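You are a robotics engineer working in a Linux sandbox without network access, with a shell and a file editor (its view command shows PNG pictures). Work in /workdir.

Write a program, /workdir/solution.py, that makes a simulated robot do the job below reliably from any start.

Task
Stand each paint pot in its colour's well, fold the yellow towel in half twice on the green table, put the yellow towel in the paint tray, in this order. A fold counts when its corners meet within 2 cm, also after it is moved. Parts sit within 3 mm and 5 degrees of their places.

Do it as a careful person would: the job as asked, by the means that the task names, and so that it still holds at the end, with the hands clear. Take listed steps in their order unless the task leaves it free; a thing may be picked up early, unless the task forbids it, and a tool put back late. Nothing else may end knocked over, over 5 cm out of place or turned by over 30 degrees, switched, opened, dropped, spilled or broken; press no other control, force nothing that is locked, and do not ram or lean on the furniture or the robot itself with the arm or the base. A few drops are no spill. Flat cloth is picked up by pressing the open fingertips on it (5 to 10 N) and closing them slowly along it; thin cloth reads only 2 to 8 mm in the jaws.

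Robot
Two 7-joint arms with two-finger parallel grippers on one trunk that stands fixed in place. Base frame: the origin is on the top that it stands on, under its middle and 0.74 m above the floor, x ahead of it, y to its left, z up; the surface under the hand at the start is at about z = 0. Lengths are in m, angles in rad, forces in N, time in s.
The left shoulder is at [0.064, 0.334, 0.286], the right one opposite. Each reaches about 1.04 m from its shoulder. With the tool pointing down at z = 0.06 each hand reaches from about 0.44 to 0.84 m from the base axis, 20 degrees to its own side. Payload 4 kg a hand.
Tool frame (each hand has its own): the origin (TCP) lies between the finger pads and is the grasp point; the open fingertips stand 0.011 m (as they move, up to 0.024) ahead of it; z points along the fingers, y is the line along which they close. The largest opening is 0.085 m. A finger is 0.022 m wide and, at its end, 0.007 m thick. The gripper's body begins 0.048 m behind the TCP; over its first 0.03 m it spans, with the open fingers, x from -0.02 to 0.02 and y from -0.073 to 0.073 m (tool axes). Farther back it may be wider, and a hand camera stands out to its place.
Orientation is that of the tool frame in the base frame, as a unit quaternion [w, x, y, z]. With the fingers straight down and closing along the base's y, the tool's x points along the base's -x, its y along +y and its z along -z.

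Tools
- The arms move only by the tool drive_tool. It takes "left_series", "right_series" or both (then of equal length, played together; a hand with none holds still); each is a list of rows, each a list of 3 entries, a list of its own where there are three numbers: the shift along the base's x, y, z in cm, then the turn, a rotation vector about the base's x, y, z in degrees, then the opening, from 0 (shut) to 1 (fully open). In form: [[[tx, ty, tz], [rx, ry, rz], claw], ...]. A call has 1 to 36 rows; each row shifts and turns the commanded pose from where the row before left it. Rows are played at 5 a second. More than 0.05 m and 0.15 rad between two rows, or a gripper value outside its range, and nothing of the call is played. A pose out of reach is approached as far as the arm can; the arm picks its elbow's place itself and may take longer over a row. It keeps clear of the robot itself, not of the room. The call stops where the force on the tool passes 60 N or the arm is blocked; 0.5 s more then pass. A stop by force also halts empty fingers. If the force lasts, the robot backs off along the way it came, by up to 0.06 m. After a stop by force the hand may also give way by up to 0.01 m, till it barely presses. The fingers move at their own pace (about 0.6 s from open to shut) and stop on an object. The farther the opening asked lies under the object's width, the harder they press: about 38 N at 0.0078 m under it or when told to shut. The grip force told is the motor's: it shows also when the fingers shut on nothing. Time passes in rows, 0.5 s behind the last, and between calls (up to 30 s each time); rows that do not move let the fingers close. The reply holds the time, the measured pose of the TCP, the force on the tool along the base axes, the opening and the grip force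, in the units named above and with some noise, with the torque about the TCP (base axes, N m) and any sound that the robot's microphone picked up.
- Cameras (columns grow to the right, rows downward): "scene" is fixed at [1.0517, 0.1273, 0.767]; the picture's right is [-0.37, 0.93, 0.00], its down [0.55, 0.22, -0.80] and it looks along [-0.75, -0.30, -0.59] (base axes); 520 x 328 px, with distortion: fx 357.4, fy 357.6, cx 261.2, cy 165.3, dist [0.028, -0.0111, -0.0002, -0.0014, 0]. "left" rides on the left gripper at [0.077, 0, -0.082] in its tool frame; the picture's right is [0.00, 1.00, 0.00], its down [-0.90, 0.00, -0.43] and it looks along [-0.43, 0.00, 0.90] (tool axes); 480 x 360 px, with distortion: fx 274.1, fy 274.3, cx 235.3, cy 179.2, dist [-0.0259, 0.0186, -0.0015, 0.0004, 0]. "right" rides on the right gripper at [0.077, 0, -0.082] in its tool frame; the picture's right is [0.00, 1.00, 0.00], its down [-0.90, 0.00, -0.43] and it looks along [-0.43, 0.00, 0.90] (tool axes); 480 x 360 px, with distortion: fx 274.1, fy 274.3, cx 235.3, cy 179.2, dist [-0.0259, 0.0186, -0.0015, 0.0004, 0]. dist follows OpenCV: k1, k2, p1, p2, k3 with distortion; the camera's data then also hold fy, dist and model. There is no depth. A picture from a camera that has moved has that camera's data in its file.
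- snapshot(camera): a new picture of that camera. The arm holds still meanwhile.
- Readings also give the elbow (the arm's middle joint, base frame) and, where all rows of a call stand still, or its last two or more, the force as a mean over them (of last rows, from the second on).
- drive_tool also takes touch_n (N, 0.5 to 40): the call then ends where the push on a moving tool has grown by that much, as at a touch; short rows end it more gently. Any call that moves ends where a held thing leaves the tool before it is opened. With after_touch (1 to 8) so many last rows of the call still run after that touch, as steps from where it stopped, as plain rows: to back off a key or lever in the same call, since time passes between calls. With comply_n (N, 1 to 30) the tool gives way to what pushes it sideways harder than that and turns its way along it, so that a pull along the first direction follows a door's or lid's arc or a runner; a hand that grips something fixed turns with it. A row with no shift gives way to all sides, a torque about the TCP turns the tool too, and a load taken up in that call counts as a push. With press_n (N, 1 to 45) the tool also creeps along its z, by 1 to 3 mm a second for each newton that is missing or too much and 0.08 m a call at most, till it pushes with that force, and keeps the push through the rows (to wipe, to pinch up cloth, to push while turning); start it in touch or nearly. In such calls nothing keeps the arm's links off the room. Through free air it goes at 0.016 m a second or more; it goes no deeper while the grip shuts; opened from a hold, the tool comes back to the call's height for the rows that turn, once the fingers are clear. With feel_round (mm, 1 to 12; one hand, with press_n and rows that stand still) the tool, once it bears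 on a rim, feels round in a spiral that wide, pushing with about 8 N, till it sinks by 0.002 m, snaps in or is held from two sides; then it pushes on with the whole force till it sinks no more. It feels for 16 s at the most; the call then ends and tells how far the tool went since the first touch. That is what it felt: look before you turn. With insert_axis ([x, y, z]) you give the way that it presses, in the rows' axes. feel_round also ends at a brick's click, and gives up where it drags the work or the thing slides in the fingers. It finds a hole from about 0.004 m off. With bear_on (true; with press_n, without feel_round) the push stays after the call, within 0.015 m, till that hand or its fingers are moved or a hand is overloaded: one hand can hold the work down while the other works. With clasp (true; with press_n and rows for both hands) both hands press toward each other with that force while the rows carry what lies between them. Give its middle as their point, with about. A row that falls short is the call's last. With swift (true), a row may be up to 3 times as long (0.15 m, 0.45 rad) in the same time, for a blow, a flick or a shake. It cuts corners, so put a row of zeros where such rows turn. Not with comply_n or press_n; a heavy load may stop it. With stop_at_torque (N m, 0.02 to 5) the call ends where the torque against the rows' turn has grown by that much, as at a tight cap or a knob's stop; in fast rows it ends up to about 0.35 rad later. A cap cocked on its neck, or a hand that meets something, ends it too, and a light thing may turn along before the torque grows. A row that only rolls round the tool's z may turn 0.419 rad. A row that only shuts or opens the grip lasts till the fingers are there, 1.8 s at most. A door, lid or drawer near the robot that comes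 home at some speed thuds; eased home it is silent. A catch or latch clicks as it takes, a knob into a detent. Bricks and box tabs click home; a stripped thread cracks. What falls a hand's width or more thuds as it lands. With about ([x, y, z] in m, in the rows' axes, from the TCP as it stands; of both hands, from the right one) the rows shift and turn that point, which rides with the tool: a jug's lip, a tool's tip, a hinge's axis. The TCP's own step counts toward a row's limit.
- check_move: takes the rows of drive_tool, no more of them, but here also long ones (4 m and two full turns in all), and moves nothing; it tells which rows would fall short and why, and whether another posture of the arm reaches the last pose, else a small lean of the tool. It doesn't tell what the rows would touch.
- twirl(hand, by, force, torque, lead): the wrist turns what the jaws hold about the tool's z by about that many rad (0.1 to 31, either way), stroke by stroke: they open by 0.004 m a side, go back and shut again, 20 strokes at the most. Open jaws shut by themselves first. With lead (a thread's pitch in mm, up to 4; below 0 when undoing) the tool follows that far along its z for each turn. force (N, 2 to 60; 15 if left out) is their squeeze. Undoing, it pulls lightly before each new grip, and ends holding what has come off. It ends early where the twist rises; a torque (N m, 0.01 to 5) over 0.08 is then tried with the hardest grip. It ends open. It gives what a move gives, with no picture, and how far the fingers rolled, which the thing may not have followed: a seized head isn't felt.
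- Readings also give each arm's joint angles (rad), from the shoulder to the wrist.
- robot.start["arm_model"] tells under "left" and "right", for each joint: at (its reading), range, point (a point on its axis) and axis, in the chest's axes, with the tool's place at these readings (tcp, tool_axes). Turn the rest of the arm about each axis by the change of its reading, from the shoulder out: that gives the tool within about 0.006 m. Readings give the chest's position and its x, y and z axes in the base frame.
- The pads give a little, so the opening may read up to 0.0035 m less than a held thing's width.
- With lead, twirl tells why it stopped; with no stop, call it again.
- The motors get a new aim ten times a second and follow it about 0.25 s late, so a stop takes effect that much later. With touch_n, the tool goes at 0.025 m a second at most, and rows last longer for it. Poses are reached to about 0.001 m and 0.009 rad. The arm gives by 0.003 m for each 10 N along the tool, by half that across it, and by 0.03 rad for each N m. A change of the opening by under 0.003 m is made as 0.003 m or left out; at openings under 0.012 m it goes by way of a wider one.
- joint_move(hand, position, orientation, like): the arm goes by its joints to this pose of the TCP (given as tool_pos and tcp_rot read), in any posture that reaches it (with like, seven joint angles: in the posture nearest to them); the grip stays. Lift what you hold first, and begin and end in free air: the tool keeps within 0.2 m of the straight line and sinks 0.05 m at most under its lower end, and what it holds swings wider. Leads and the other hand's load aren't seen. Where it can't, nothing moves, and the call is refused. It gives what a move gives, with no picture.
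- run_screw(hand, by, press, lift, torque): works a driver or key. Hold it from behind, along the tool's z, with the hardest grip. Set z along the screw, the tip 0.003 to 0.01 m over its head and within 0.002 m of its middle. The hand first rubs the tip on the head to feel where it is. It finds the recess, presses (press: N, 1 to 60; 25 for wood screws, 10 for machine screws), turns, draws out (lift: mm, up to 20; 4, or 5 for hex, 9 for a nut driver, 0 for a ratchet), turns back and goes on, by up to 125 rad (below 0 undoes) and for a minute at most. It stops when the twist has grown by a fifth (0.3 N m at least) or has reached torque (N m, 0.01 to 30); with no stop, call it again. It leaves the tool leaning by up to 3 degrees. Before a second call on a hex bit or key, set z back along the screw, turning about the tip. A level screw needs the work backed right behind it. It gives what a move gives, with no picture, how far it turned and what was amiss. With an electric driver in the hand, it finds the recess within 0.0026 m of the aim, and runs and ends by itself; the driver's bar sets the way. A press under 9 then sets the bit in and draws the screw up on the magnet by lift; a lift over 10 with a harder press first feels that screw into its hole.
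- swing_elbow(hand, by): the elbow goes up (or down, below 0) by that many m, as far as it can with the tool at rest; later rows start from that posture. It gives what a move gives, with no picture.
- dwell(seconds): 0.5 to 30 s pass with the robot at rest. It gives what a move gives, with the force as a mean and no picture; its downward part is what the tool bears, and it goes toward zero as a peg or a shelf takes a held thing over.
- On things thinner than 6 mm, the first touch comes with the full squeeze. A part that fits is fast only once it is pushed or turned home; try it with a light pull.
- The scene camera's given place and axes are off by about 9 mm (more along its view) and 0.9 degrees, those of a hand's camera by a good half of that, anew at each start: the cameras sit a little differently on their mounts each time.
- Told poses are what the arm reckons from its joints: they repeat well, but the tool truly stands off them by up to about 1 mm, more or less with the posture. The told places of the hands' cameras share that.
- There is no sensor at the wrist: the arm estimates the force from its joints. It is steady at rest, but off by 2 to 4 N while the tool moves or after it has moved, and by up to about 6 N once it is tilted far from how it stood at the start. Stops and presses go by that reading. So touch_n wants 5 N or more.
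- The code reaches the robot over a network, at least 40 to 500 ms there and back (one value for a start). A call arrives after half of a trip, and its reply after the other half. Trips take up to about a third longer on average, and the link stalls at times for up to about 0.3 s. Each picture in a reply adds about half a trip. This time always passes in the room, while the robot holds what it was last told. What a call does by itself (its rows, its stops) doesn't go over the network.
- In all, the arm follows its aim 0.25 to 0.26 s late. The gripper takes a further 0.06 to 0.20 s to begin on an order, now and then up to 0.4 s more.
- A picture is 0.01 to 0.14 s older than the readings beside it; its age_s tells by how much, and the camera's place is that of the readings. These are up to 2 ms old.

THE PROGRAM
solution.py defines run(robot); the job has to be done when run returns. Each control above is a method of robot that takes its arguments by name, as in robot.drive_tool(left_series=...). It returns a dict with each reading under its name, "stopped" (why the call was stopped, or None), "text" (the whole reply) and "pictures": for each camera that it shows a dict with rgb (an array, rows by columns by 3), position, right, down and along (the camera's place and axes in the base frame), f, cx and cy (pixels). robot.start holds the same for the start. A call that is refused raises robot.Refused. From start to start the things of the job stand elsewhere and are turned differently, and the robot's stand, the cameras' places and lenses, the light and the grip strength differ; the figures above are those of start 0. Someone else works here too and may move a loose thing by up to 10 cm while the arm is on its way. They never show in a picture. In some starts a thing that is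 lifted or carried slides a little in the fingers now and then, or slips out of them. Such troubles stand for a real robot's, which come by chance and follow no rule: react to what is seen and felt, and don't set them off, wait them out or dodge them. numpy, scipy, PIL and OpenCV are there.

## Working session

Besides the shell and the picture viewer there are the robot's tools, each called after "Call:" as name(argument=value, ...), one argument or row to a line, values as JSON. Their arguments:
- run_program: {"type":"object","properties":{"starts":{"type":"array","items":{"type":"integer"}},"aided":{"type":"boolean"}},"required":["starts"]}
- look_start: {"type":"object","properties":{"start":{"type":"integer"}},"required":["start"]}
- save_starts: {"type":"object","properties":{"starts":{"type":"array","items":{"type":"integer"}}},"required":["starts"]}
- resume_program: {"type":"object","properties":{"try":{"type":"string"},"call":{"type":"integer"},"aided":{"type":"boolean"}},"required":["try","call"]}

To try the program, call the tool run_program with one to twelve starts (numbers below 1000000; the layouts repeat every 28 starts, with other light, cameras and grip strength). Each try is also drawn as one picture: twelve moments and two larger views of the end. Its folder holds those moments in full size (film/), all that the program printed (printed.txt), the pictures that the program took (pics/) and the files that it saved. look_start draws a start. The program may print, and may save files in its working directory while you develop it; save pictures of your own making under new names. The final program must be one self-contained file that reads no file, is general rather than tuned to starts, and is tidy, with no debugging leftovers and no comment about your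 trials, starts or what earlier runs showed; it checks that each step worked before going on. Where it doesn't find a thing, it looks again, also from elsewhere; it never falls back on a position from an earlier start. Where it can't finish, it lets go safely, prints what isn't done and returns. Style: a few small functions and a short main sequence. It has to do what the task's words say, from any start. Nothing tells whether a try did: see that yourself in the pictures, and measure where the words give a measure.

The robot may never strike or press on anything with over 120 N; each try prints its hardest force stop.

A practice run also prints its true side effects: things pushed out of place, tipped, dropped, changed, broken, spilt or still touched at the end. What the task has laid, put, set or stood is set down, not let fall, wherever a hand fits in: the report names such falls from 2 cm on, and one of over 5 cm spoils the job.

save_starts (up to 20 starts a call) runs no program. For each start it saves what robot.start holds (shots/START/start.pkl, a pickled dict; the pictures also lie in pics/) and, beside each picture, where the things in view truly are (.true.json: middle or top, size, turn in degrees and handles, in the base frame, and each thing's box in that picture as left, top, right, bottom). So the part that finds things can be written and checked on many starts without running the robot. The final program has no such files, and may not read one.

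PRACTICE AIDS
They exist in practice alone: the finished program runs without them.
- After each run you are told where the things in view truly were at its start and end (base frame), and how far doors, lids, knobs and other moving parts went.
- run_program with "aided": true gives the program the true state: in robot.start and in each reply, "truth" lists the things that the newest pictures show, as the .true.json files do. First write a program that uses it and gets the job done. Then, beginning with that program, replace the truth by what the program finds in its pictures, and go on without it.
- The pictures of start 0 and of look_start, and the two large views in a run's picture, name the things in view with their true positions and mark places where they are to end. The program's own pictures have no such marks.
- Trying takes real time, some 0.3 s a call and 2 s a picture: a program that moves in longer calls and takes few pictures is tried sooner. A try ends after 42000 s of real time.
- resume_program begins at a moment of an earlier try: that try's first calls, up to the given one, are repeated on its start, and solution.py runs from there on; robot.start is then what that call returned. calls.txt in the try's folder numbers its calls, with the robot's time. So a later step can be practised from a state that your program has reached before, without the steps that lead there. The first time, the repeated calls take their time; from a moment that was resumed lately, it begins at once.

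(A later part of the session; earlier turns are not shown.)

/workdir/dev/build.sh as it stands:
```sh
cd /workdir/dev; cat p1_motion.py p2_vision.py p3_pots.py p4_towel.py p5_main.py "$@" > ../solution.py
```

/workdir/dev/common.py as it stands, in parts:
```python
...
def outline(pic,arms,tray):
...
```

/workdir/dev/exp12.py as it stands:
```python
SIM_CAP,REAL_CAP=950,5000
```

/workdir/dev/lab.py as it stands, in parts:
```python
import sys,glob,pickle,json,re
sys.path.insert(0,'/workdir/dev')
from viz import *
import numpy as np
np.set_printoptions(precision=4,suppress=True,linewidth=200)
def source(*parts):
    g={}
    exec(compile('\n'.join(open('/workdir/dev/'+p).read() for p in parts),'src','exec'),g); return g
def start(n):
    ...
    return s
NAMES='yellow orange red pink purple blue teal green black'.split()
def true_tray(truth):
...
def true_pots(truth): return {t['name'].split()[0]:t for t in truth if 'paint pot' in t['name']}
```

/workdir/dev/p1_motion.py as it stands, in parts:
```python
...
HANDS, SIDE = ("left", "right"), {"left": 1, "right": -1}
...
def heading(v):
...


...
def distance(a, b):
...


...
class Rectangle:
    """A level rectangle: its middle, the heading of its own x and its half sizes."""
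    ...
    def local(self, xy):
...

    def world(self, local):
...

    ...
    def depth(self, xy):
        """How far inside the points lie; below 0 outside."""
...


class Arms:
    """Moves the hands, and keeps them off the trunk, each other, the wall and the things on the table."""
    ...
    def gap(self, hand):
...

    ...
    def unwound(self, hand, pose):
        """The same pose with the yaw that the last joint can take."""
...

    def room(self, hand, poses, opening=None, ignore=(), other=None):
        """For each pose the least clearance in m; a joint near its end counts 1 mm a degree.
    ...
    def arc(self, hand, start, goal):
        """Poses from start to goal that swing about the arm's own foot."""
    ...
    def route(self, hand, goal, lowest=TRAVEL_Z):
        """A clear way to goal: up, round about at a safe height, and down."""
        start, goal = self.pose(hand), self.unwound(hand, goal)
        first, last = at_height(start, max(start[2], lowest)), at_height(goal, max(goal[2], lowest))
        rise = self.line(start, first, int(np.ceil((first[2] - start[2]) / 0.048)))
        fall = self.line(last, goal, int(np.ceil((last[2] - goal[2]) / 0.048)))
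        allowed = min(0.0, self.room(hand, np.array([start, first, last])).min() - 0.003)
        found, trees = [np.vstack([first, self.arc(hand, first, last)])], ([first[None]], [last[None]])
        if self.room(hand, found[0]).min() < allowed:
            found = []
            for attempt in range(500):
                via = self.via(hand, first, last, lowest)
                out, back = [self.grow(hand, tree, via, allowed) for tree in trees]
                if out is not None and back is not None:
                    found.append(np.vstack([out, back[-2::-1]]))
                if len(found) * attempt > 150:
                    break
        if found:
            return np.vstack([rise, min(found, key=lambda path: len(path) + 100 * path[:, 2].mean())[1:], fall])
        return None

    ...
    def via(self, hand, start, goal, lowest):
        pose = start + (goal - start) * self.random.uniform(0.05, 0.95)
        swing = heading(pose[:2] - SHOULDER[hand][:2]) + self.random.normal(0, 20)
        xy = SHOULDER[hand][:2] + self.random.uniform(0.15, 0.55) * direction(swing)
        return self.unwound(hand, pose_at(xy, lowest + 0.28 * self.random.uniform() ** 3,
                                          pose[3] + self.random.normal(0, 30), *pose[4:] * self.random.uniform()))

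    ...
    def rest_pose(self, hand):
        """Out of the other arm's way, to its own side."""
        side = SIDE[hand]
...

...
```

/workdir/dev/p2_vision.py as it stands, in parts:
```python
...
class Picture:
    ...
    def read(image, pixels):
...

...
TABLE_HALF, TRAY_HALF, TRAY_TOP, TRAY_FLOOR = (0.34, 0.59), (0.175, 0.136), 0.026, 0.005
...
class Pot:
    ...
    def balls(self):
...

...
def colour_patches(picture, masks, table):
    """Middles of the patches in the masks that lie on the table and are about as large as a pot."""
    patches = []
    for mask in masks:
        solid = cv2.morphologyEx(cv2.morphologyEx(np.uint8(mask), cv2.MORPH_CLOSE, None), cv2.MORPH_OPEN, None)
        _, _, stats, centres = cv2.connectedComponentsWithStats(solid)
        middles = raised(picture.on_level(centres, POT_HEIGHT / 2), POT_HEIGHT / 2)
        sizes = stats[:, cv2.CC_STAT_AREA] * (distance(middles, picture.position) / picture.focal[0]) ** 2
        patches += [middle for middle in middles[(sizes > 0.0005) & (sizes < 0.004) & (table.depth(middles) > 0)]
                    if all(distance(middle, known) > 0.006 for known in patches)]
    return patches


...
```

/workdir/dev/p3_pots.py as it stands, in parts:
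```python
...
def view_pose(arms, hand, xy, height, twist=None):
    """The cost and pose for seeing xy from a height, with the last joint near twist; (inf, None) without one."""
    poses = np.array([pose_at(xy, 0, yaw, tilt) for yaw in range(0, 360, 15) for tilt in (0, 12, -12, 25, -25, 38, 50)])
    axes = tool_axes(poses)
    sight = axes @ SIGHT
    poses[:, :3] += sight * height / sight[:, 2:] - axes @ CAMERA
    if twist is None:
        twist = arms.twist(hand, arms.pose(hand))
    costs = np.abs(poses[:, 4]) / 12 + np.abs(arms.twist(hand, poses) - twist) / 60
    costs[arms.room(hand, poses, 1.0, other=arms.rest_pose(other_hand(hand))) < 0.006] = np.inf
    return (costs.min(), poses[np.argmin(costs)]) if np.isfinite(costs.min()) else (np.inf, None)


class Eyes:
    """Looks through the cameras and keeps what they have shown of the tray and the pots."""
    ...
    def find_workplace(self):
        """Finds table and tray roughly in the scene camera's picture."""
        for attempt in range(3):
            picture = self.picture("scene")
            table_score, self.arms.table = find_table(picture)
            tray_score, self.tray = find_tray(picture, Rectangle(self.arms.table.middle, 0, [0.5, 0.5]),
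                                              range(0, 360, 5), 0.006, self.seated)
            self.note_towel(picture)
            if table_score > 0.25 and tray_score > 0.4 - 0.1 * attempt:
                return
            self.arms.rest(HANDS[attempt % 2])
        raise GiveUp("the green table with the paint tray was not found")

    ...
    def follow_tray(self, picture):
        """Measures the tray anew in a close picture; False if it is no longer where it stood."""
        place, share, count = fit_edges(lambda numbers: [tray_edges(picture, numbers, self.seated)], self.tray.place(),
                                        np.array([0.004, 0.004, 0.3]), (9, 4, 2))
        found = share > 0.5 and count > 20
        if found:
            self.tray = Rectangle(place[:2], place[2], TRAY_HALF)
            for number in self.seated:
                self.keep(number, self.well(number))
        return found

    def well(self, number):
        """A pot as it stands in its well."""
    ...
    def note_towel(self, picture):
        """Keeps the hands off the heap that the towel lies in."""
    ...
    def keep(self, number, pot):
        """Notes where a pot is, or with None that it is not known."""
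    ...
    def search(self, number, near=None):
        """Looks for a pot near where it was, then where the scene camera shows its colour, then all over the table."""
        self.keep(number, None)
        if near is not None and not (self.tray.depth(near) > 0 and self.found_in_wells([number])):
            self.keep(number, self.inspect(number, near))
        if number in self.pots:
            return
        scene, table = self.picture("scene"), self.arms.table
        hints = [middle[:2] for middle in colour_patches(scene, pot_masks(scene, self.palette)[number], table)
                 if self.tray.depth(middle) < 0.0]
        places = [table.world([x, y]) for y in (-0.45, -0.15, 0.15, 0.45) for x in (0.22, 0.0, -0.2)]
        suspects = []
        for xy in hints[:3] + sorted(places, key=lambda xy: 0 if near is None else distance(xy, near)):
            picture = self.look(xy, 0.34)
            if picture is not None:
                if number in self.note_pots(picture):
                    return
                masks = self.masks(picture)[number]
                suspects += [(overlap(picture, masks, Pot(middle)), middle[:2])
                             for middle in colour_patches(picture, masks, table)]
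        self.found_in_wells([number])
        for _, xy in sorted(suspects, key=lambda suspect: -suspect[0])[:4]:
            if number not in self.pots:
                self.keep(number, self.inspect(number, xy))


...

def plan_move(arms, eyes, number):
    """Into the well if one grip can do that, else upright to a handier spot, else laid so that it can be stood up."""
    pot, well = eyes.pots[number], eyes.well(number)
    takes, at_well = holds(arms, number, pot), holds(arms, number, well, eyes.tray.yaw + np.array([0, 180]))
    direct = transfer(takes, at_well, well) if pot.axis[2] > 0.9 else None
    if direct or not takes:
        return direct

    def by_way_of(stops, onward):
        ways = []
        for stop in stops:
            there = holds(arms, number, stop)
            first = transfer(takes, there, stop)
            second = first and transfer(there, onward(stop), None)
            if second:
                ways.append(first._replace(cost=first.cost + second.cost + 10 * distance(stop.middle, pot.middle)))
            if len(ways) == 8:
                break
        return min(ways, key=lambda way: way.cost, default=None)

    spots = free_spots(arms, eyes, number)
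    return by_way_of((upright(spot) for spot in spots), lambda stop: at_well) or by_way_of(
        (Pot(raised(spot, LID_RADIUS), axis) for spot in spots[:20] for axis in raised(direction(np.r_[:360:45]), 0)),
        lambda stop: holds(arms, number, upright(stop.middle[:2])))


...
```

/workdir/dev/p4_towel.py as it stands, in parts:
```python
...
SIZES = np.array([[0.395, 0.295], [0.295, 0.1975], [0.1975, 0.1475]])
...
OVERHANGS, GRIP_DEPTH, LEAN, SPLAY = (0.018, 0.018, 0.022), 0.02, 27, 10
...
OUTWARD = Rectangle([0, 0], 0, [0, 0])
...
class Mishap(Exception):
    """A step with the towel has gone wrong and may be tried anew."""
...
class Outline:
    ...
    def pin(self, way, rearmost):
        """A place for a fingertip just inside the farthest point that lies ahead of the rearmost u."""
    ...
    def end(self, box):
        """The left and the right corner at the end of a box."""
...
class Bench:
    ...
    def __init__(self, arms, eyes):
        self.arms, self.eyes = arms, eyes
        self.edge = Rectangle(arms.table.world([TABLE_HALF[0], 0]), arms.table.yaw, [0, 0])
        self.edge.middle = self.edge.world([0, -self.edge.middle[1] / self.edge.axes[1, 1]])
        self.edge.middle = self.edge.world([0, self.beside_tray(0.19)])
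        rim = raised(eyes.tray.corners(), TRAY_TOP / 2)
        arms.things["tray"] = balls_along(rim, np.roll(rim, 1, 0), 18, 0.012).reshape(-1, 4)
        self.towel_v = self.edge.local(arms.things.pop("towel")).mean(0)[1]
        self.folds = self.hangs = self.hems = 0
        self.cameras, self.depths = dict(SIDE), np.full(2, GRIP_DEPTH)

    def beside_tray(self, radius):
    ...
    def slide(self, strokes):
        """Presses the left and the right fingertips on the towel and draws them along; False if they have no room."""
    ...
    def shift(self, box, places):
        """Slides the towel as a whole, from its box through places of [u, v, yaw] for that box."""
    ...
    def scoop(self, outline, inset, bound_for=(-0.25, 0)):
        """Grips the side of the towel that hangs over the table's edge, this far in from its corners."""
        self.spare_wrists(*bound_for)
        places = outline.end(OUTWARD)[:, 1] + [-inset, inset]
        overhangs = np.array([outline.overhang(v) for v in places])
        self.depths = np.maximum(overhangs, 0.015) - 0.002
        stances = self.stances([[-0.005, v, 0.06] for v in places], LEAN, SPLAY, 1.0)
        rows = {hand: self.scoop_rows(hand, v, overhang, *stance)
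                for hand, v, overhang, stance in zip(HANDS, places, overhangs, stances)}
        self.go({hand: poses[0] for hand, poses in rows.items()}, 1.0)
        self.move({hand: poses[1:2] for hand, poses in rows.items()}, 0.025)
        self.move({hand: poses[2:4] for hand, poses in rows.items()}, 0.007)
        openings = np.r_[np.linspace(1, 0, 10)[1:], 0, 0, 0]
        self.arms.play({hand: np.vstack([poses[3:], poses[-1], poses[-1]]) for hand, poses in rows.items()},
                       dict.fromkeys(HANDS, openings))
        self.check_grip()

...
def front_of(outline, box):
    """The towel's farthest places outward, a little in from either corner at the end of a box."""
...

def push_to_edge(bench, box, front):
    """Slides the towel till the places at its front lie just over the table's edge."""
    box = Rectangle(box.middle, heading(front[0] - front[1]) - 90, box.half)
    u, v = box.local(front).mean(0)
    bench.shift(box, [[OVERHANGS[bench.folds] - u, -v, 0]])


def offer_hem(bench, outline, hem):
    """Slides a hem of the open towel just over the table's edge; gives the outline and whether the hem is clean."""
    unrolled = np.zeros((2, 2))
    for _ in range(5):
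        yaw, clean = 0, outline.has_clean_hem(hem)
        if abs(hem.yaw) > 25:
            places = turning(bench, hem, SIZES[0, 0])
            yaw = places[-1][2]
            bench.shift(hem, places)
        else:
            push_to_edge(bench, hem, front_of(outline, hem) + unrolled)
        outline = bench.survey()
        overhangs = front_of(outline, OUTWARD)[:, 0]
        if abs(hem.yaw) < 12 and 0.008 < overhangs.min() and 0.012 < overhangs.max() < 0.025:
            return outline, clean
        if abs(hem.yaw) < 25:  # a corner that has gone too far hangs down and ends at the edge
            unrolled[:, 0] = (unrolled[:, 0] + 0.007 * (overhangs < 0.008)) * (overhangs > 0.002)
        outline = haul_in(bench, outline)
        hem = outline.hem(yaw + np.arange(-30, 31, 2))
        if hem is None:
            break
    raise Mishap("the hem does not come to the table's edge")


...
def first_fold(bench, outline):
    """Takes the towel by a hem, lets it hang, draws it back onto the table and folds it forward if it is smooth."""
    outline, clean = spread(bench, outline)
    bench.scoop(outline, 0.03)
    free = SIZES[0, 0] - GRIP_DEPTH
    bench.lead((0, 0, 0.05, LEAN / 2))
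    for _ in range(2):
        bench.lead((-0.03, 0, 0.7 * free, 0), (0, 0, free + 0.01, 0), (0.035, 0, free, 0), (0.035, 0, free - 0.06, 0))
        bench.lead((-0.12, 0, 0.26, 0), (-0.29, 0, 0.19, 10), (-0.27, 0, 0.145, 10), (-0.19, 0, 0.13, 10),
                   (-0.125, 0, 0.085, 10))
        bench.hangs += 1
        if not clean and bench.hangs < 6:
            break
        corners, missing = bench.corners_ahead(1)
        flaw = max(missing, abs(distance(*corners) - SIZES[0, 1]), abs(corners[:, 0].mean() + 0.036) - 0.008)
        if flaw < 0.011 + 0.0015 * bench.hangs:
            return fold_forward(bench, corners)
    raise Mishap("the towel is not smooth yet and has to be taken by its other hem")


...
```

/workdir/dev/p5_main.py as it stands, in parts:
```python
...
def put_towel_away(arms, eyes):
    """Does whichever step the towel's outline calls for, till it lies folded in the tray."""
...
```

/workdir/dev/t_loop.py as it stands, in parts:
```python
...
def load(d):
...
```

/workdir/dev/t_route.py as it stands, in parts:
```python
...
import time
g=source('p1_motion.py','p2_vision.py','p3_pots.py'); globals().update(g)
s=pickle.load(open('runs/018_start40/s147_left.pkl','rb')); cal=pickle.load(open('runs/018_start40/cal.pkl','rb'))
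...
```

```bash
cd /workdir/dev; cp p1_motion.py p1_v020.py; cp p4_towel.py p4_v020.py; cp p5_main.py p5_v020.py; python3 - <<'E'
def sub(f,a,b):
    s=open(f).read(); assert s.count(a)==1,(f,a,s.count(a)); open(f,'w').write(s.replace(a,b))
sub('p1_motion.py','''        found, trees = [np.vstack([first, self.arc(hand, first, last)])], ([first[None]], [last[None]])
        if self.room(hand, found[0]).min() < allowed:
            found = []
            for attempt in range(500):
''','''        direct, trees = np.vstack([first, self.arc(hand, first, last)]), ([first[None]], [last[None]])
        found = [direct] if self.room(hand, direct).min() >= allowed else []
        if not found or self.brink(hand, direct) > 2:
            for attempt in range(500):
''')
sub('p1_motion.py','''        if found:
            return np.vstack([rise, min(found, key=lambda path: len(path) + 100 * path[:, 2].mean())[1:], fall])
        return None
''','''        best = min(found, key=lambda path: len(path) + 100 * path[:, 2].mean() + self.brink(hand, path), default=None)
        return None if best is None else np.vstack([rise, best[1:], fall])

    def brink(self, hand, path):
        """The cost of carrying something near the table's edge, where it would roll off if it slipped."""
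        return np.sum(np.maximum(0.14 - self.table.depth(path), 0) ** 2) * 600 if hand in self.load else 0
''')
sub('p2_vision.py','''        patches += [middle for middle in middles[(sizes > 0.0005) & (sizes < 0.004) & (table.depth(middles) > 0)]
''','''        patches += [middle for middle in middles[(sizes > 0.0005) & (sizes < 0.004) & (table.depth(middles) > -0.06)]
''')
sub('p3_pots.py','''        places = [table.world([x, y]) for y in (-0.45, -0.15, 0.15, 0.45) for x in (0.22, 0.0, -0.2)]
''','''        places = table.world(list(product((0.22, 0.0, -0.2), (-0.45, -0.15, 0.15, 0.45))))
        places += self.arms.random.uniform(-0.03, 0.03, places.shape)
''')
E
cat t_route.py | head -40; cat t_loop.py | head -40
```

```text
from lab import *
import time
g=source('p1_motion.py','p2_vision.py','p3_pots.py'); globals().update(g)
s=pickle.load(open('runs/018_start40/s147_left.pkl','rb')); cal=pickle.load(open('runs/018_start40/cal.pkl','rb'))
class R: start=s['reading']
a=Arms(R); a.table=Rectangle(cal['table'][:2],cal['table'][2],TABLE_HALF)
e=Eyes(a); e.tray=Rectangle(cal['tray'][:2],cal['tray'][2],TRAY_HALF)
for n in range(7): e.keep(n,e.well(n))
pot=upright([-0.1511,-0.0591])
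start=a.pose('left'); start[2]=0.0512
a.pose=lambda h,old=a.pose: start.copy() if h=='left' else old(h)
held=in_hand(pot,start); a.load['left']=held.balls(); a.opening['left']=POT_GRIP
put=np.array([0.569,0.217,0.056,134.176,-24,0]); hover=lifted(put,CARRY_HEIGHT)+np.r_[0.055*e.tray.axes[1],0,0,0,0]
print(start,a.unwound('left',hover),a.twist('left',start),a.twist('left',hover),a.pose('right'))
for z in (0.05,0.08,0.118,0.16,0.2,0.3): print(z,a.room('left',at_height(start,z)))
for k in range(8):
    t=time.time(); p=a.route('left',hover,hover[2]); print(None if p is None else len(p),'%.1f'%(time.time()-t))
from t_hem import *
from stage import rows,f
def load(d):
    S=snaps(d); cal=pickle.load(open(d+'/bench.pkl','rb')); return S,cal,Rectangle(cal['edge'][:2],cal['edge'][2],[0,0])
def tips(s,h,edge):
    a=Arms.__new__(Arms); a.reading=s['reading']; a.opening={k:0 for k in HANDS}; return np.r_[edge.local(a.tips(h)),a.tips(h)[2]]
def corners(s,edge):
    c=np.array(towel(s)['own_corners']); return np.c_[edge.local(c),c[:,2]]
if __name__=='__main__':
  for d in sorted(sum([glob.glob(f"/workdir/runs/{r}_start*") for r in sys.argv[1:]],[])):
    try: S,cal,edge=load(d)
    except Exception: continue
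    rel=[i for i,s in enumerate(S) if s['tag']=='release' and s['camera']=='right' and -0.09<tips(s,'left',edge)[0]<0 and tips(s,'left',edge)[2]<0.015]
    for r in rel:
        ah=[i for i in range(r) if S[i]['tag']=='ahead' and S[i]['camera']=='right'][-1]; G=Bench.grid(None,0); out=[]
        nxt=[s for s in S[r+2:] if s['camera']=='right'][0]; c=corners(nxt,edge); cr=corners(S[r],edge)
        up=np.argsort(-cr[:,2])[:2]; up=up[np.argsort(-cr[up,1])]; lo=np.array([i for i in range(4) if i not in up]); lo=lo[np.argsort(-cr[lo,1])]
        for h,s,sr in zip(HANDS,S[ah-1:ah+1],S[r-1:r+1]):
            p=pic(s,cal); t,w,seen=towel_in(p,raised(edge.world(G),.002)); tp=tips(s,h,edge)
            front=Outline(G,t&(G[...,0]-tp[0]>0.015),w).corner(np.array([1,SIDE[h]]))[0]
            t,w,seen=towel_in(p,raised(edge.world(G),.006))
            o=Outline(G,t&(G[...,0]-tp[0]<-0.04),w); rear=-np.median([o.points[np.abs(o.points[:,1]-v)<0.004,0].min() for v in front[1]-SIDE[h]*np.array([.03,.05,.07])])
            p=pic(sr,cal); t,w,seen=towel_in(p,raised(edge.world(G),.002)); tp=tips(sr,h,edge)
            o=Outline(G,t&(G[...,0]-tp[0]>-0.015),w)
            out.append([front[0]+rear,-rear,o.overhang(tp[1]-SIDE[h]*0.03)-tp[0],o.corner(np.array([1,SIDE[h]]))[0][0]-tp[0],cr[lo[int(h!='left')],0]-tp[0]])
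        out=1000*np.array(out).T
        print(d[14:],'len',f(out[0]),'rear',f(out[1]),'| ahead at release',f(out[2]),'corner',f(out[3]),'true',f(out[4]),'| final up-lo',f(1000*(c[up]-c[lo])[:,0]))
```

```bash
cd /workdir/dev; cat fakep.py | head -150
```

```text
"""kinematic stand-in with a crude renderer and pots that can be carried"""
import sys,pickle,json,numpy as np,os,importlib.util,cv2,time
from scipy.spatial.transform import Rotation as Rot
NAMES='black green teal blue purple pink red orange yellow'.split()
RGB=np.array([[60,62,68],[90,175,70],[50,190,200],[55,90,200],[150,70,185],[245,165,205],[215,60,60],[245,135,60],[240,210,45]],float)
class Fake:
    class Refused(Exception): pass
    def __init__(s,n,m,seed=0):
        s.m=m; s.start=pickle.load(open(f'/workdir/shots/{n}/start.pkl','rb')); s.truth0=json.load(open(f'/workdir/shots/{n}/pics/000_scene.true.json'))['things']
        s.r={k:v for k,v in s.start.items() if k not in('pictures','arm_model')}; s.rng=np.random.default_rng(seed+n)
        tr=[t for t in s.truth0 if t['name']=='paint tray' and 'centre' in t][0]; s.tray=m.Rectangle(tr['centre'][:2],tr['yaw']-90,m.TRAY_HALF); s.table=m.Rectangle(s.tray.world([-.135,-.31]),s.tray.yaw,m.TABLE_HALF)
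        s.pots={NAMES.index(t['name'].split()[0]):m.upright(t['centre'][:2]) for t in s.truth0 if 'pot' in t['name']}; s.held={}
        s.heap=np.array([t for t in s.truth0 if 'towel' in t['name']][0]['centre'])
        for k in range(9):
            if k not in s.pots: print('no truth for',k); s.pots[k]=m.upright(s.table.world([0.25,-0.5+0.05*k]))
        s.mount={c:np.r_[s.rng.normal(0,0.003,3),s.rng.normal(0,0.005,3)] for c in('left','right','scene')}; s.start['truth']=s.truth(); s.drop=DROP; s.pics=0
    def truth(s): return [t for t in s.truth0 if 'pot' not in t['name']]+[dict(name=NAMES[k]+' paint pot',centre=p.middle.round(4).tolist(),tilt=round(np.degrees(np.arccos(min(p.axis[2],1))))) for k,p in s.pots.items()]
    def pose(s,h):
        w,x,y,z=s.r[h+'_tcp_rot']; return np.r_[s.r[h+'_tool_pos'],s.m.tool_angles(Rot.from_quat([x,y,z,w]).as_matrix(),0)]
    def drive_tool(s,**kw):
        m=s.m; s.r['stopped']=None
        for h in ('left','right'):
            if h+'_series' not in kw: continue
            rows=kw[h+'_series']; assert 1<=len(rows)<=36; s.r['clock']+=len(rows)*0.2/len([k for k in kw if 'series' in k])
            p=np.array(s.r[h+'_tool_pos']);w,x,y,z=s.r[h+'_tcp_rot'];R=Rot.from_quat([x,y,z,w])
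            for i,(t,r,g) in enumerate(rows):
                assert np.linalg.norm(t)<=5 and np.linalg.norm(np.radians(r))<=0.15 and 0<=g<=1,(t,r,g)
                p=p+np.array(t)/100;R=Rot.from_rotvec(r,degrees=True)*R
                x,y,z,w=R.as_quat();s.r[h+'_tool_pos']=p.round(4).tolist();s.r[h+'_tcp_rot']=[w,x,y,z]; pose=s.pose(h)
                if h in s.held:
                    k,held=s.held[h]; s.pots[k]=m.held_at(held,pose); slip=len(rows)>6 and p[2]>0.1 and i>3 and s.rng.random()<s.drop
                    if slip:
                        a=m.raised(m.direction(s.rng.uniform(0,360)),0); s.pots[k]=m.Pot(m.raised(p[:2]+s.rng.normal(0,.02,2),0.017),a); del s.held[h]; s.r['stopped']='the held thing left the tool'; print('DROP',k,s.pots[k].middle,a); break
                    if g>0.42:
                        P=s.pots[k]; P.middle[2]-=P.hull()[:,2].min()-(0.005 if s.tray.depth(P.middle)>0 else 0); del s.held[h]
                elif g<0.38 and s.r[h+'_finger_gap']>0.034:
                    for k,P in s.pots.items():
                        if np.linalg.norm(P.rim(0.042,0,0)-p)<0.025: s.held[h]=(k,m.in_hand(P,pose)); s.held[h][1].middle[1]=0
                s.r[h+'_finger_gap']=0.032 if h in s.held else max(g*0.085,0.0024)
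            q=list(s.r[h+'_joint angles']);q[6]=np.radians(m.wrap(pose[3]-m.Arms.bearing(h,pose)-180))*(1 if h=='right' else -1);q[2]=0;s.r[h+'_joint angles']=q
            s.r[h+'_elbow']=m.posture(h,pose)[0].tolist()
        s.r['clock']+=0.7
        return dict(s.r,pictures={})
    def joint_move(s,hand,**kw): s.r[hand+'_joint angles']=list(s.r[hand+'_joint angles']); s.r[hand+'_joint angles'][2]=0; return dict(s.r)
    def snapshot(s,camera):
        m=s.m; d=dict(s.start['pictures'][camera]); s.pics+=1
        if camera!='scene':
            pose=s.pose(camera); A=m.tool_axes(pose); d.update(position=pose[:3]+A@[0.077,0,-0.082],right=A@[0,1,0],down=A@m.unit(np.array([-.9026,0,-.4305])),along=A@m.unit(np.array([-.4305,0,.9026])))
        pic=m.Picture(d,s.mount[camera]); im=np.zeros_like(d['rgb']); im[:]=(60,55,52)
        def poly(P,c):
            P=P[(P-pic.position)@pic.axes[2]>0.02]
            if len(P)>2: cv2.fillConvexPoly(im,cv2.convexHull(np.int32(pic.pixels(P)*16)),tuple(map(float,c)),cv2.LINE_AA,4)
        G=m.plan_grid(s.table,0.01)
        for i in range(0,68,17):
            for j in range(0,118,20): poly(m.raised(s.table.world(G[i:i+18,j:j+21].reshape(-1,2)),0),(100,140,126))
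        poly(np.vstack([m.raised(s.tray.corners(),z) for z in(0,0.026)]),(215,190,140)); ring=m.direction(np.arange(0,360,10))
        for k in range(9):
            poly(m.raised(s.tray.world(m.Rectangle(m.LABELS[k],0,m.LABEL_HALF).corners()),0.026),RGB[k]); poly(m.raised(s.tray.world(m.WELLS[k]+ring*m.WELL_RADIUS),0.026),(70,50,30))
        s.draw_towel(poly)
        for k,P in sorted(s.pots.items(),key=lambda a:-np.linalg.norm(a[1].middle-pic.position)):
            R=P.ring(36); parts=[(np.vstack([P.rim(z,0.015,R) for z in((0.021 if abs(P.middle[2]-.0285)<.001 else 0),0.037)]),RGB[k]*0.5+35),(np.vstack([P.rim(z,0.017,R) for z in(0.037,0.047)]),RGB[k]*0.6)]
            up=(pic.position-P.middle)@P.axis
            for Q,c in parts[::1 if up>0.0135 else -1]: poly(Q,c)
            if up>0.0235: poly(P.rim(0.047,0.017,R),RGB[k])
            if up<-0.0235: poly(P.rim(0,0.015,R),RGB[k]*0.4+20)
        d['rgb']=cv2.GaussianBlur(im,(0,0),0.6)
        return dict(stopped=None,pictures={camera:d},truth=s.truth())
    def draw_towel(s,poly): poly(np.vstack([s.m.raised(s.heap[:2]+0.1*s.m.direction(np.arange(0,360,10)),0),[[*s.heap[:2],0.06]]]),(200,180,85))
    def dwell(s,seconds): return dict(s.r,pictures={})
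DROP=float(os.environ.get('DROP',0))
if __name__=='__main__':
    for n in sys.argv[1:]:
        d=f'/tmp/fake_start{n}'; os.system(f'rm -rf {d}; mkdir -p {d}'); os.chdir(d); t0=time.time()
        spec=importlib.util.spec_from_file_location('sol','/workdir/solution.py');mod=importlib.util.module_from_spec(spec);spec.loader.exec_module(mod)
        f=Fake(int(n)%28,mod); mod.run(f)
        print(n,'clock %.0f pics %d cpu %.0f'%(f.r['clock'],f.pics,time.time()-t0),'off',[round(1000*float(np.linalg.norm(f.tray.local(f.pots[k].middle)-mod.WELLS[k])),1) for k in range(9)],flush=True)
```

```bash
cd /workdir/dev; cat > t_brink.py <<'E'
from lab import *
import time,os
def test(p1):
    g=source(p1,'p2_vision.py','p3_pots.py'); out=[]
    for n in (0,2,5,6,9,19,13):
        s=start(n)
        class R: start=s
        a=g['Arms'](R); T=s['truths']['scene']; tt=true_tray(T); tab=[t for t in T if t['name']=='green table'][0]
        e=g['Eyes'](a); e.tray=g['Rectangle'](tt[:2],tt[2],g['TRAY_HALF'])
        a.table=g['Rectangle'](np.array(tab['top'][:2])+0.009*e.tray.axes[0],e.tray.yaw,g['TABLE_HALF'])
        e.note_towel(g['Picture'](s['pictures']['scene']))
        for name,t in true_pots(T).items(): e.keep(8-NAMES.index(name),g['upright'](t['centre'][:2]))
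        for k in sorted(e.pots):
            m=g['plan_move'](a,e,k)
            if m is None or e.tray.depth(m.target.middle)<0: e.keep(k,e.well(k)); continue
            take=a.unwound(m.hand,m.take); other=g['other_hand'](m.hand); rest=a.rest_pose(other)
            a.pose=lambda h: take.copy() if h==m.hand else rest
            a.reading[other+'_elbow']=g['posture'](other,rest)[0]
            a.load={m.hand:g['in_hand'](e.pots[k],take).balls()}; a.opening[m.hand]=.3; e.keep(k,None)
            hover=g['lifted'](m.put,.062)+np.r_[0.055*e.tray.axes[1],0,0,0,0]
            t0=time.time(); p=a.route(m.hand,hover,hover[2]); a.load={}; del a.pose
            if p is not None: d=a.table.depth(p); out.append([len(p),d.min(),np.sum(d<0.09),np.sum(d<0.06),p[:,2].max(),p[:,2].mean(),time.time()-t0])
            e.keep(k,e.well(k))
    out=np.array(out); print(p1,len(out),'mean len,mindepth,rows<9cm,rows<6cm,maxz,meanz,cpu',out.mean(0).round(3),'maxz',out[:,4].max().round(2))
for p in sys.argv[1:]: test(p)
E
python3 t_brink.py p1_v020.py p1_motion.py
```

```text
Traceback (most recent call last):
  File "/workdir/dev/t_brink.py", line 25, in <module>
    for p in sys.argv[1:]: test(p)
                           ~~~~^^^
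  File "/workdir/dev/t_brink.py", line 8, in test
    a=g['Arms'](R); T=s['truths']['scene']; tt=true_tray(T); tab=[t for t in T if t['name']=='green table'][0]
                                                                 ~~~~~~~~~~~~~~~~~~~~~~~~~~~~~~~~~~~~~~~~~~^^^
IndexError: list index out of range
```

```bash
cd /workdir/dev; python3 - <<'E'
s=open('t_brink.py').read()
s=s.replace("; tab=[t for t in T if t['name']=='green table'][0]","")
s=s.replace("np.array(tab['top'][:2])+0.009*e.tray.axes[0]","e.tray.world([-0.125,-0.31])")
open('t_brink.py','w').write(s)
E
python3 t_brink.py p1_v020.py p1_motion.py
```

```text
p1_v020.py 63 mean len,mindepth,rows<9cm,rows<6cm,maxz,meanz,cpu [20.968  0.062  7.556  5.46   0.118  0.117  0.006] maxz 0.12
p1_motion.py 63 mean len,mindepth,rows<9cm,rows<6cm,maxz,meanz,cpu [20.032  0.117  0.968  0.302  0.136  0.125  0.052] maxz 0.27
```

```bash
cd /workdir/dev; python3 - <<'E'
def sub(f,a,b):
    s=open(f).read(); assert s.count(a)==1,(f,a,s.count(a)); open(f,'w').write(s.replace(a,b))
sub('p1_motion.py',"lowest + 0.28 * self.random.uniform() ** 3,","lowest + 0.28 * max(self.random.uniform(-1, 1), 0) ** 2,")
sub('p1_motion.py',"len(path) + 100 * path[:, 2].mean() + self.brink","len(path) + 300 * path[:, 2].mean() + self.brink")
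E
python3 t_brink.py p1_motion.py; cd ..; python3 dev/t_route.py | tail -8 | xargs
```

```text
p1_motion.py 63 mean len,mindepth,rows<9cm,rows<6cm,maxz,meanz,cpu [19.921  0.116  1.111  0.302  0.122  0.118  0.054] maxz 0.17
30 0.5 34 0.7 31 0.7 34 0.2 36 0.5 40 1.1 33 0.3 28 0.8
```

```bash
cd /workdir/dev; python3 - <<'E'
def sub(f,a,b):
    s=open(f).read(); assert s.count(a)==1,(f,a,s.count(a)); open(f,'w').write(s.replace(a,b))
f='p4_towel.py'
sub(f,'''        self.cameras, self.depths = dict(SIDE), np.full(2, GRIP_DEPTH)
''','''        self.cameras, self.depths, self.doubled = dict(SIDE), np.full(2, GRIP_DEPTH), np.zeros(2)
''')
sub(f,"outline.end(OUTWARD)[:, 1] + [-inset, inset]","outline.end(OUTWARD)[:, 1] + np.multiply(inset, [-1, 1])")
sub(f,'''    bench.scoop(outline, 0.03)
''','''    width = distance(*outline.end(OUTWARD))
    tuck = 0 if clean else max(min(SIZES[0, 1] - width, width - 0.17), 0)
    bench.scoop(outline, 0.03 + tuck * bench.doubled / max(bench.doubled.sum(), 1))  # a tuck opens only if it is free
    bench.doubled = np.array([bench.arms.gap(hand) > 0.0024 for hand in HANDS])
''')
sub(f,'''def push_to_edge(bench, box, front):
    """Slides the towel till the places at its front lie just over the table's edge."""
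    box = Rectangle(box.middle, heading(front[0] - front[1]) - 90, box.half)
    u, v = box.local(front).mean(0)
    bench.shift(box, [[OVERHANGS[bench.folds] - u, -v, 0]])
''','''def push_to_edge(bench, box, front):
    """Slides the towel till the places at its front lie just over the table's edge."""
    box = Rectangle(box.middle, heading(front[0] - front[1]) - 90, box.half)
    u, v = box.local(front).mean(0)
    bench.shift(box, [[OVERHANGS[bench.folds] - u, -v, 0]])


def push_hem(bench, front):
    """Pushes a hem just over the table's edge, pressing on it ahead of any ruck."""
    hem = Rectangle(front.mean(0), heading(front[0] - front[1]) - 90, [0, 0])
    pins = hem.local(front) - [0.042, 0]
    if not bench.slide([[[*hem.world(pin), 0], [OVERHANGS[0] + pin[0], pin[1], -hem.yaw]] for pin in pins]):
        raise Mishap("the hands have no room to push the hem")
''')
sub(f,"push_to_edge(bench, hem, front_of(outline, hem) + unrolled)","push_hem(bench, front_of(outline, hem) + unrolled)")
sub(f,"and 0.008 < overhangs.min() and","and 0.006 < overhangs.min() and")
sub(f,"0.007 * (overhangs < 0.008)","0.007 * (overhangs < 0.006)")
E
cat > exp13.py <<'E'

# resume at a towel stage with the calibration of an earlier try
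def _resume(robot):
    arms=Arms(robot); eyes=Eyes(arms)
    cal=pickle.load(open(SRC+'/cal.pkl','rb')); b=pickle.load(open(SRC+'/bench.pkl','rb'))
    eyes.mounts.update(b['mounts']); eyes.palette=cal['palette']; eyes.tray=Rectangle(b['tray'][:2],b['tray'][2],TRAY_HALF)
    arms.table=Rectangle(cal['table'][:2],cal['table'][2],TABLE_HALF); eyes.seated=set(range(9))
    for k in range(9): eyes.keep(k,eyes.well(k))
    arms.things['towel']=np.array([[*b['edge'][:2],0,0]])
    put_towel_away(arms,eyes)
_run=_resume
E
cd ..; grep -n 'left\|right' runs/020_start120/calls.txt | sed -n '218,224p' | cut -c1-120; head -3 runs/020_start120/calls.txt | cut -c1-200; ls runs | tail -15
```

```text
1 0.1 s snapshot
2 8.2 s drive_tool
3 10.6 s joint_move
019_start81
019_start82
019_start93
020_start112
020_start115
020_start117
020_start118
020_start120
020_start123
020_start126
020_start131
020_start136
020_start139
020_start57
020_start93
```

```bash
cd /workdir; echo "SIM_CAP,REAL_CAP=260,4000; SRC='/workdir/runs/020_start120'" > dev/exp12r.py; sh dev/build.sh devlog.py exp12.py hooks_pots.py hooks_towel.py; NOPOTS=1 python3 dev/faket.py 1 6 8 2>&1 | tail -6 | cut -c1-200; sh dev/build.sh devlog.py exp12r.py hooks_pots.py hooks_towel.py exp13.py; sed -n '219,223p' runs/020_start120/calls.txt
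```

```text
t=242 spread 247
1 clock 242 pics 49 cpu 49 slides 8 mishaps 0 off [0.1, 0.1, 0.1, 0.2, 0.2, 0.3, 0.3, 0.4, 0.4]
t=248 spread 247
6 clock 248 pics 49 cpu 49 slides 8 mishaps 0 off [0.2, 0.3, 0.3, 0.3, 0.3, 0.3, 0.3, 0.4, 0.4]
t=241 spread 247
8 clock 241 pics 45 cpu 68 slides 6 mishaps 0 off [0.3, 0.3, 0.2, 0.2, 0.2, 0.2, 0.2, 0.2, 0.2]
219 452.1 s drive_tool
220 452.3 s snapshot
221 452.6 s snapshot
222 458.9 s drive_tool
223 460.4 s drive_tool
```

Call:
resume_program(
  try="020_start120",
  call=221,
  aided=true,
)

```text
start 120: the program ran to its end; ended at 701 s after 121 calls; force stops 0; side effects: none; picture: runs/026_start120/film.png
truly, at the start (base frame, m): yellow paint pot middle [0.36, -0.145, 0.024], turned 75.0 degrees; orange paint pot middle [0.361, -0.069, 0.024], turned -74.0 degrees; red paint pot middle [0.278, -0.28, 0.024], turned -17.0 degrees; pink paint pot middle [0.067, -0.169, 0.024], turned 170.0 degrees; purple paint pot middle [0.117, -0.235, 0.024], turned 124.0 degrees; blue paint pot middle [0.427, -0.254, 0.024], turned 131.0 degrees; teal paint pot middle [0.395, 0.039, 0.024], turned 90.0 degrees; green paint pot middle [0.103, -0.003, 0.024], turned -114.0 degrees; black paint pot middle [0.33, 0.014, 0.024], turned -32.0 degrees; yellow towel middle [0.325, 0.135, 0.023], its own corners [[0.292, 0.024, 0.001], [0.373, 0.123, 0.001], [0.312, 0.259, 0.001], [0.202, 0.066, 0.001]], 26% lying open; green table top [0.151, 0.2, 0.0], turned -90.0 degrees; paint tray top [0.286, 0.535, 0.005], turned 90.0 degrees; paint tray middle [0.286, 0.51, 0.013], turned 90.0 degrees
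truly, at the end (base frame, m): yellow paint pot middle [0.436, 0.408, 0.029], turned 135.0 degrees; orange paint pot middle [0.398, 0.409, 0.029], turned -14.0 degrees; red paint pot middle [0.361, 0.409, 0.029], turned 59.0 degrees; pink paint pot middle [0.322, 0.408, 0.029], turned -161.0 degrees; purple paint pot middle [0.284, 0.408, 0.029], turned 109.0 degrees; blue paint pot middle [0.246, 0.409, 0.029], turned -79.0 degrees; teal paint pot middle [0.208, 0.409, 0.029], turned 136.0 degrees; green paint pot middle [0.171, 0.409, 0.029], turned -84.0 degrees; black paint pot middle [0.132, 0.409, 0.029], turned 58.0 degrees; yellow towel middle [0.332, -0.016, 0.006], its own corners [[0.231, -0.048, 0.001], [0.507, -0.122, 0.006], [0.486, 0.137, 0.001], [0.215, 0.107, 0.002]], 62% lying open; green table top [0.151, 0.2, 0.0], turned -90.0 degrees; paint tray top [0.285, 0.535, 0.005], turned 90.0 degrees; paint tray middle [0.285, 0.51, 0.013], turned 90.0 degrees
time up
t=700 spread 371
```

```bash
cd /workdir; python3 dev/tl.py 026 120 | cut -c1-170; grep 'snap' runs/026_start120/log.txt | awk '{printf "%s%s:%s ",$1,substr($3,1,1),$4}'
```

```text
== 120
 454 -357,-176,1 15,-98,-2 13,117,-7 -370,115,1 | 380 383 291 215 | sh 0.83 sz 393 292 ov 11 19 [(3,236,F),(-180,258,T)]
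haul_in 465 -363,-180,1 -65,-98,1 -64,120,1 -372,115,1 | 309 308 295 218 | sh 0.67 sz 322 296 ov -63 -63 [(0,236,F),(-177,284,T)]
offer_hem 476 -358,-179,1 15,-100,-2 13,117,-9 -372,115,1 | 381 385 294 217 | sh 0.84 sz 393 294 ov 11 17 [(3,236,F),(-177,286,T)]
   SCOOPED [1,1] [0.013 0.015] [([0.004,0.088,0.007],0.0019),([0.005,-0.085,0.007],0.0029)]
scooped 490 -356,-178,1 11,-98,15 11,115,21 -368,115,1 | 376 380 293 213
hang 497 49,-145,-63 37,-99,325 36,113,331 23,118,-63 | 391 394 264 212
   PUT DOWN <run_path>.Mishap: the towel is not smooth yet and has to be taken by its other hem
   RELEASE 0 [([-0.25,0.087,0.025],0.0016),([-0.25,-0.087,0.025],0.0029)]
release 514 -59,-114,7 -248,-99,35 -249,113,41 -54,110,3 | 192 199 224 212
scoop 523 -59,-114,7 -235,-99,30 -216,115,7 -54,110,3 | 178 162 224 216 | sh 0.47 sz 227 262 ov -53 -59 [(-3,256,F)]
offer_hem 536 17,-93,6 -159,-83,30 -148,130,7 16,130,0 | 178 164 223 215 | sh 0.47 sz 223 262 ov 15 19 [(0,258,F)]
   SCOOPED [1,1] [0.013 0.013] [([0.005,0.099,0.007],0.0016),([0.005,-0.056,0.007],0.0016)]
scooped 550 16,-92,16 -158,-83,30 -147,131,7 12,126,20 | 175 160 218 216
hang 557 1,-48,287 19,-133,-71 12,113,-66 36,104,329 | 368 396 162 246
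   PUT DOWN <run_path>.Mishap: the towel is not smooth yet and has to be taken by its other hem
   RELEASE 0 [([-0.25,0.077,0.026],0.0019),([-0.25,-0.077,0.024],0.0016)]
release 575 -243,-33,8 10,-127,13 -20,137,1 -249,104,40 | 270 234 141 266
scoop 587 -249,-33,3 10,-127,13 -20,137,1 -292,95,1 | 276 275 135 266 | sh 0.64 sz 322 268 ov -15 13 [(9,263,F)]
offer_hem 598 -232,-12,3 16,-123,10 15,134,-3 -262,119,1 | 271 277 134 257 | sh 0.64 sz 316 271 ov 15 17 [(0,258,F)]
   SCOOPED [1,1] [0.013 0.015] [([0.005,0.1,0.007],0.0016),([0.005,-0.091,0.007],0.0026)]
scooped 612 -231,-11,3 10,-122,20 12,130,20 -258,120,1 | 265 271 134 252
hang 619 52,-130,-67 30,-127,327 34,125,328 37,121,-68 | 395 396 251 252
   PUT DOWN <run_path>.Mishap: the towel is not smooth yet and has to be taken by its other hem
   RELEASE 0 [([-0.25,0.096,0.025],0.0016),([-0.251,-0.096,0.025],0.0029)]
release 636 -56,-117,9 -252,-127,40 -249,126,38 -40,108,1 | 199 213 226 253
scoop 646 -57,-117,11 -228,-124,40 -242,126,14 -40,108,1 | 174 203 226 252 | sh 0.50 sz 235 267 ov -41 -57 [(-3,258,F),(-180,231,F)]
offer_hem 659 17,-97,9 -155,-116,40 -187,132,13 16,128,-2 | 176 204 225 251 | sh 0.50 sz 234 270 ov 15 19 [(0,260,F),(-177,228,F)]
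   SCOOPED [1,1] [0.013 0.015] [([0.005,0.096,0.007],0.0016),([0.005,-0.065,0.007],0.0016)]
scooped 672 14,-95,20 -154,-115,40 -183,133,13 13,122,21 | 170 197 217 251
hang 679 -8,-71,298 45,-112,-76 13,125,-61 35,107,331 | 380 393 186 239
   PUT DOWN <run_path>.Mishap: the towel is not smooth yet and has to be taken by its other hem
   RELEASE 0 [([-0.25,0.081,0.025],0.0016),([-0.25,-0.08,0.026],0.0016)]
release 697 -269,-53,7 9,-121,7 -13,137,1 -248,107,41 | 286 240 165 259
   TIMEUP
[2]l: [3]r: [10]l:haul_in [11]r:haul_in [18]l:offer_hem [19]r:offer_hem [24]l:scooped [25]r:scooped [28]s:hang [34]s:release [38]l:scoop [39]r:scoop [46]l:offer_hem [47]r:offer_hem [52]l:scooped [53]r:scooped [56]s:hang [62]s:release [67]l:scoop [68]r:scoop [75]l:offer_hem [76]r:offer_hem [81]l:scooped [82]r:scooped [85]s:hang [91]s:release [95]l:scoop [96]r:scoop [103]l:offer_hem [104]r:offer_hem [109]l:scooped [110]r:scooped [113]s:hang [119]s:release 
```

```bash
cd /workdir; python3 dev/shots.py a026 026:120:47,53,56,62,68,76,85,96,113
```

```text
(no output)
```

View /workdir/viz/a026.png

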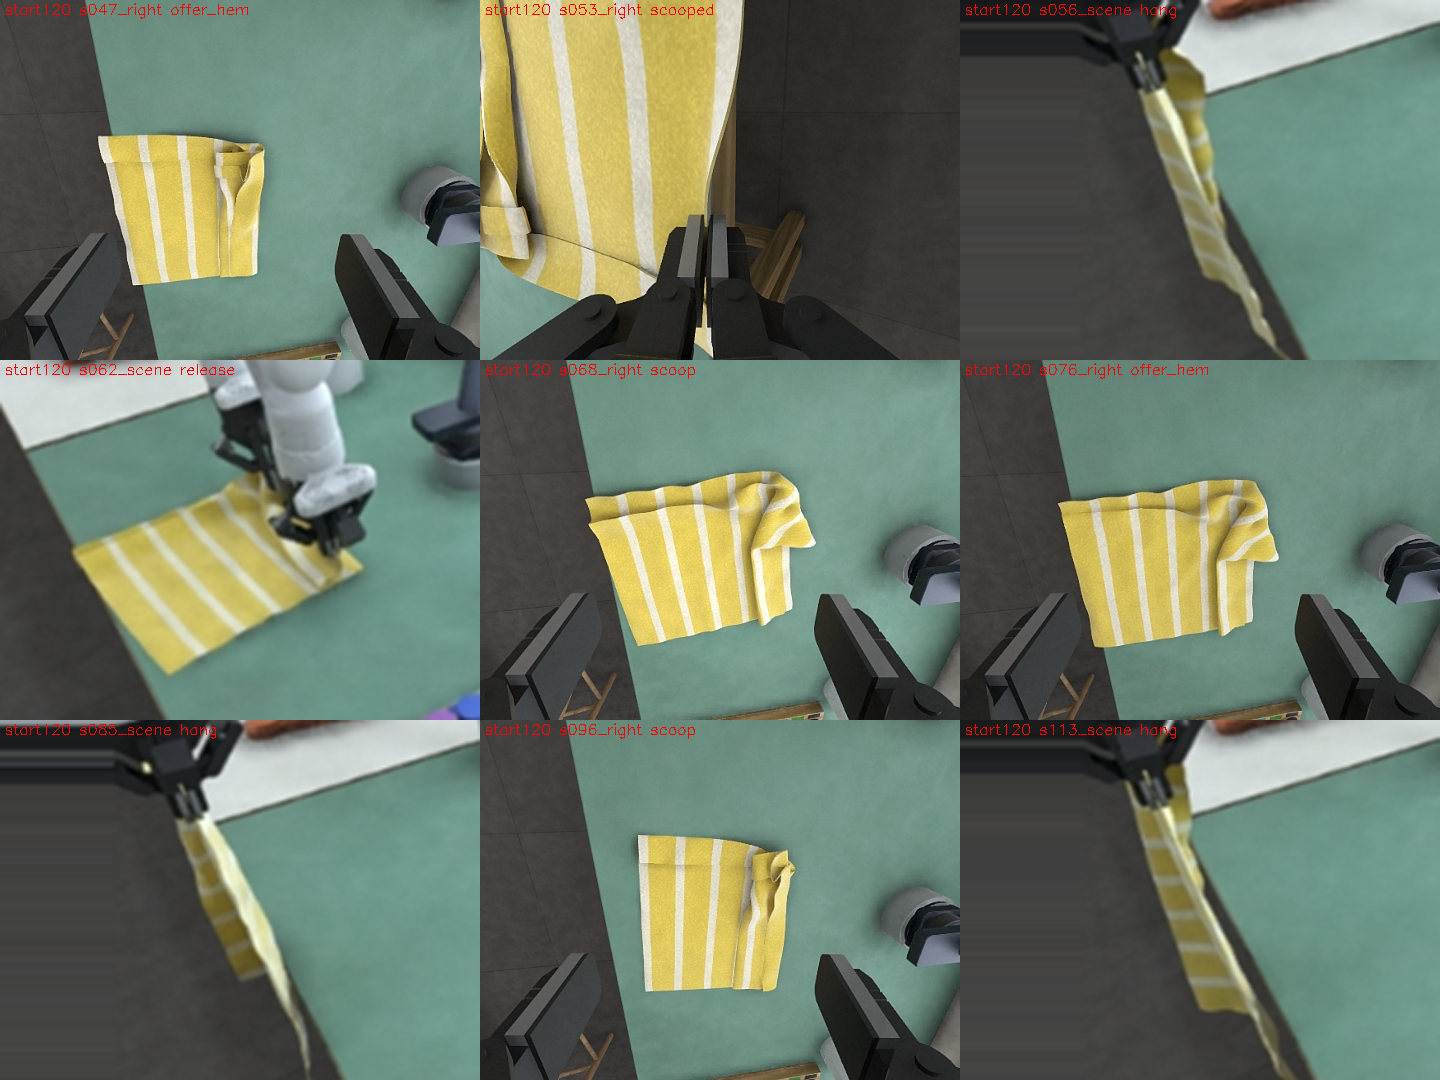

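```bash
cd /workdir/dev; cat t_hem.py; cat t_hem3.py | head -30
```

```text
from lab import *
import time
g=source('p1_motion.py','p2_vision.py','p3_pots.py','p4_towel.py'); globals().update(g)
def pic(s,cal):
    class A(Arms):
        def __init__(a): a.reading=s['reading']; a.opening={k:min(1,a.gap(k)/FULL_GAP) for k in HANDS}; a.things={}
    e=Eyes(A()); return Picture(s['pic'],cal['mounts'].get(s['camera']),e.robot_parts(s['camera']))
def outline_of(a,b,cal):
    tray=Rectangle(cal['tray'][:2],cal['tray'][2],TRAY_HALF); edge=Rectangle(cal['edge'][:2],cal['edge'][2],[0,0])
    v=edge.local((np.array(a['reading']['left_tool_pos'])+a['reading']['right_tool_pos'])/2)[1]; G=Bench.grid(None,v); out=[]
    for s in (a,b):
        p=pic(s,cal); p.hide([np.vstack([raised(tray.corners(),z) for z in(0,.052)])]); out.append(towel_in(p,raised(edge.world(G),.002)))
    l,r=out; M=np.where(l[2]&((G[...,1]>v)|~r[2]),l,r)
    t=towel(b) or towel(a); c=np.array(t['own_corners']) if t else np.zeros((4,3))
    return G,M,np.c_[edge.local(c),c[:,2]]
def collect(runs,tags,out):
    D=[]
    for d in sorted(sum([glob.glob(f'runs/{r}_start*') for r in runs],[])):
        try: cal=pickle.load(open(d+'/bench.pkl','rb'))
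        except Exception: continue
        for a,b in surveys(d,tags):
            G,M,c=outline_of(a,b,cal); D.append(dict(name=d[5:].replace('_start',':')+':'+a['file'].split('/')[-1][1:4],tag=a['tag'],v=G[0,G.shape[1]//2,1],M=np.packbits(M[:2]),shape=M[:2].shape,c=c))
    pickle.dump(D,open(out,'wb')); print(len(D))
def outl(e):
    M=np.unpackbits(e['M'])[:np.prod(e['shape'])].reshape(e['shape']).astype(bool); return Outline(Bench.grid(None,e['v']),*M),M
if __name__=='__main__': collect(['017','018'],('pull_apart','draw_over_edge','bring_to_edge'),'/tmp/outl.pkl')
import pickle,numpy as np,collections
R=[r for r in pickle.load(open('/tmp/rows.pkl','rb')) if r['share']>.56 and not r['hang']]
R=[r for r in R if not (abs(r['yaw'])<40 and r['z'].min()<-.005)]
for r in R: r['true']=sorted(r['k']) in([0,3],[1,2]) and max(r['miss'])<=8; r['pair']=sorted(r['k']) in([0,3],[1,2])
print(len(R),collections.Counter((r['pair'],r['true'],r['clean']) for r in R))
def show(L):
    seen=collections.Counter()
    for r in L:
        key=(r['name'][:6],tuple(r['k']))
        seen[key]+=1
        if seen[key]<=2: print(r['name'],r['tag'][:4],'yaw %d w %.3f d %.3f'%(r['yaw'],r['w'],r['d']),r['k'],r['miss'],'plain %.2f wh %.2f'%(r['plain'],r['wh']),*r['cor'])
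print('false clean'); show([r for r in R if r['clean'] and not r['true']])
print('false unclean'); show([r for r in R if not r['clean'] and r['true']])
print('not pair'); show([r for r in R if not r['pair']])
```

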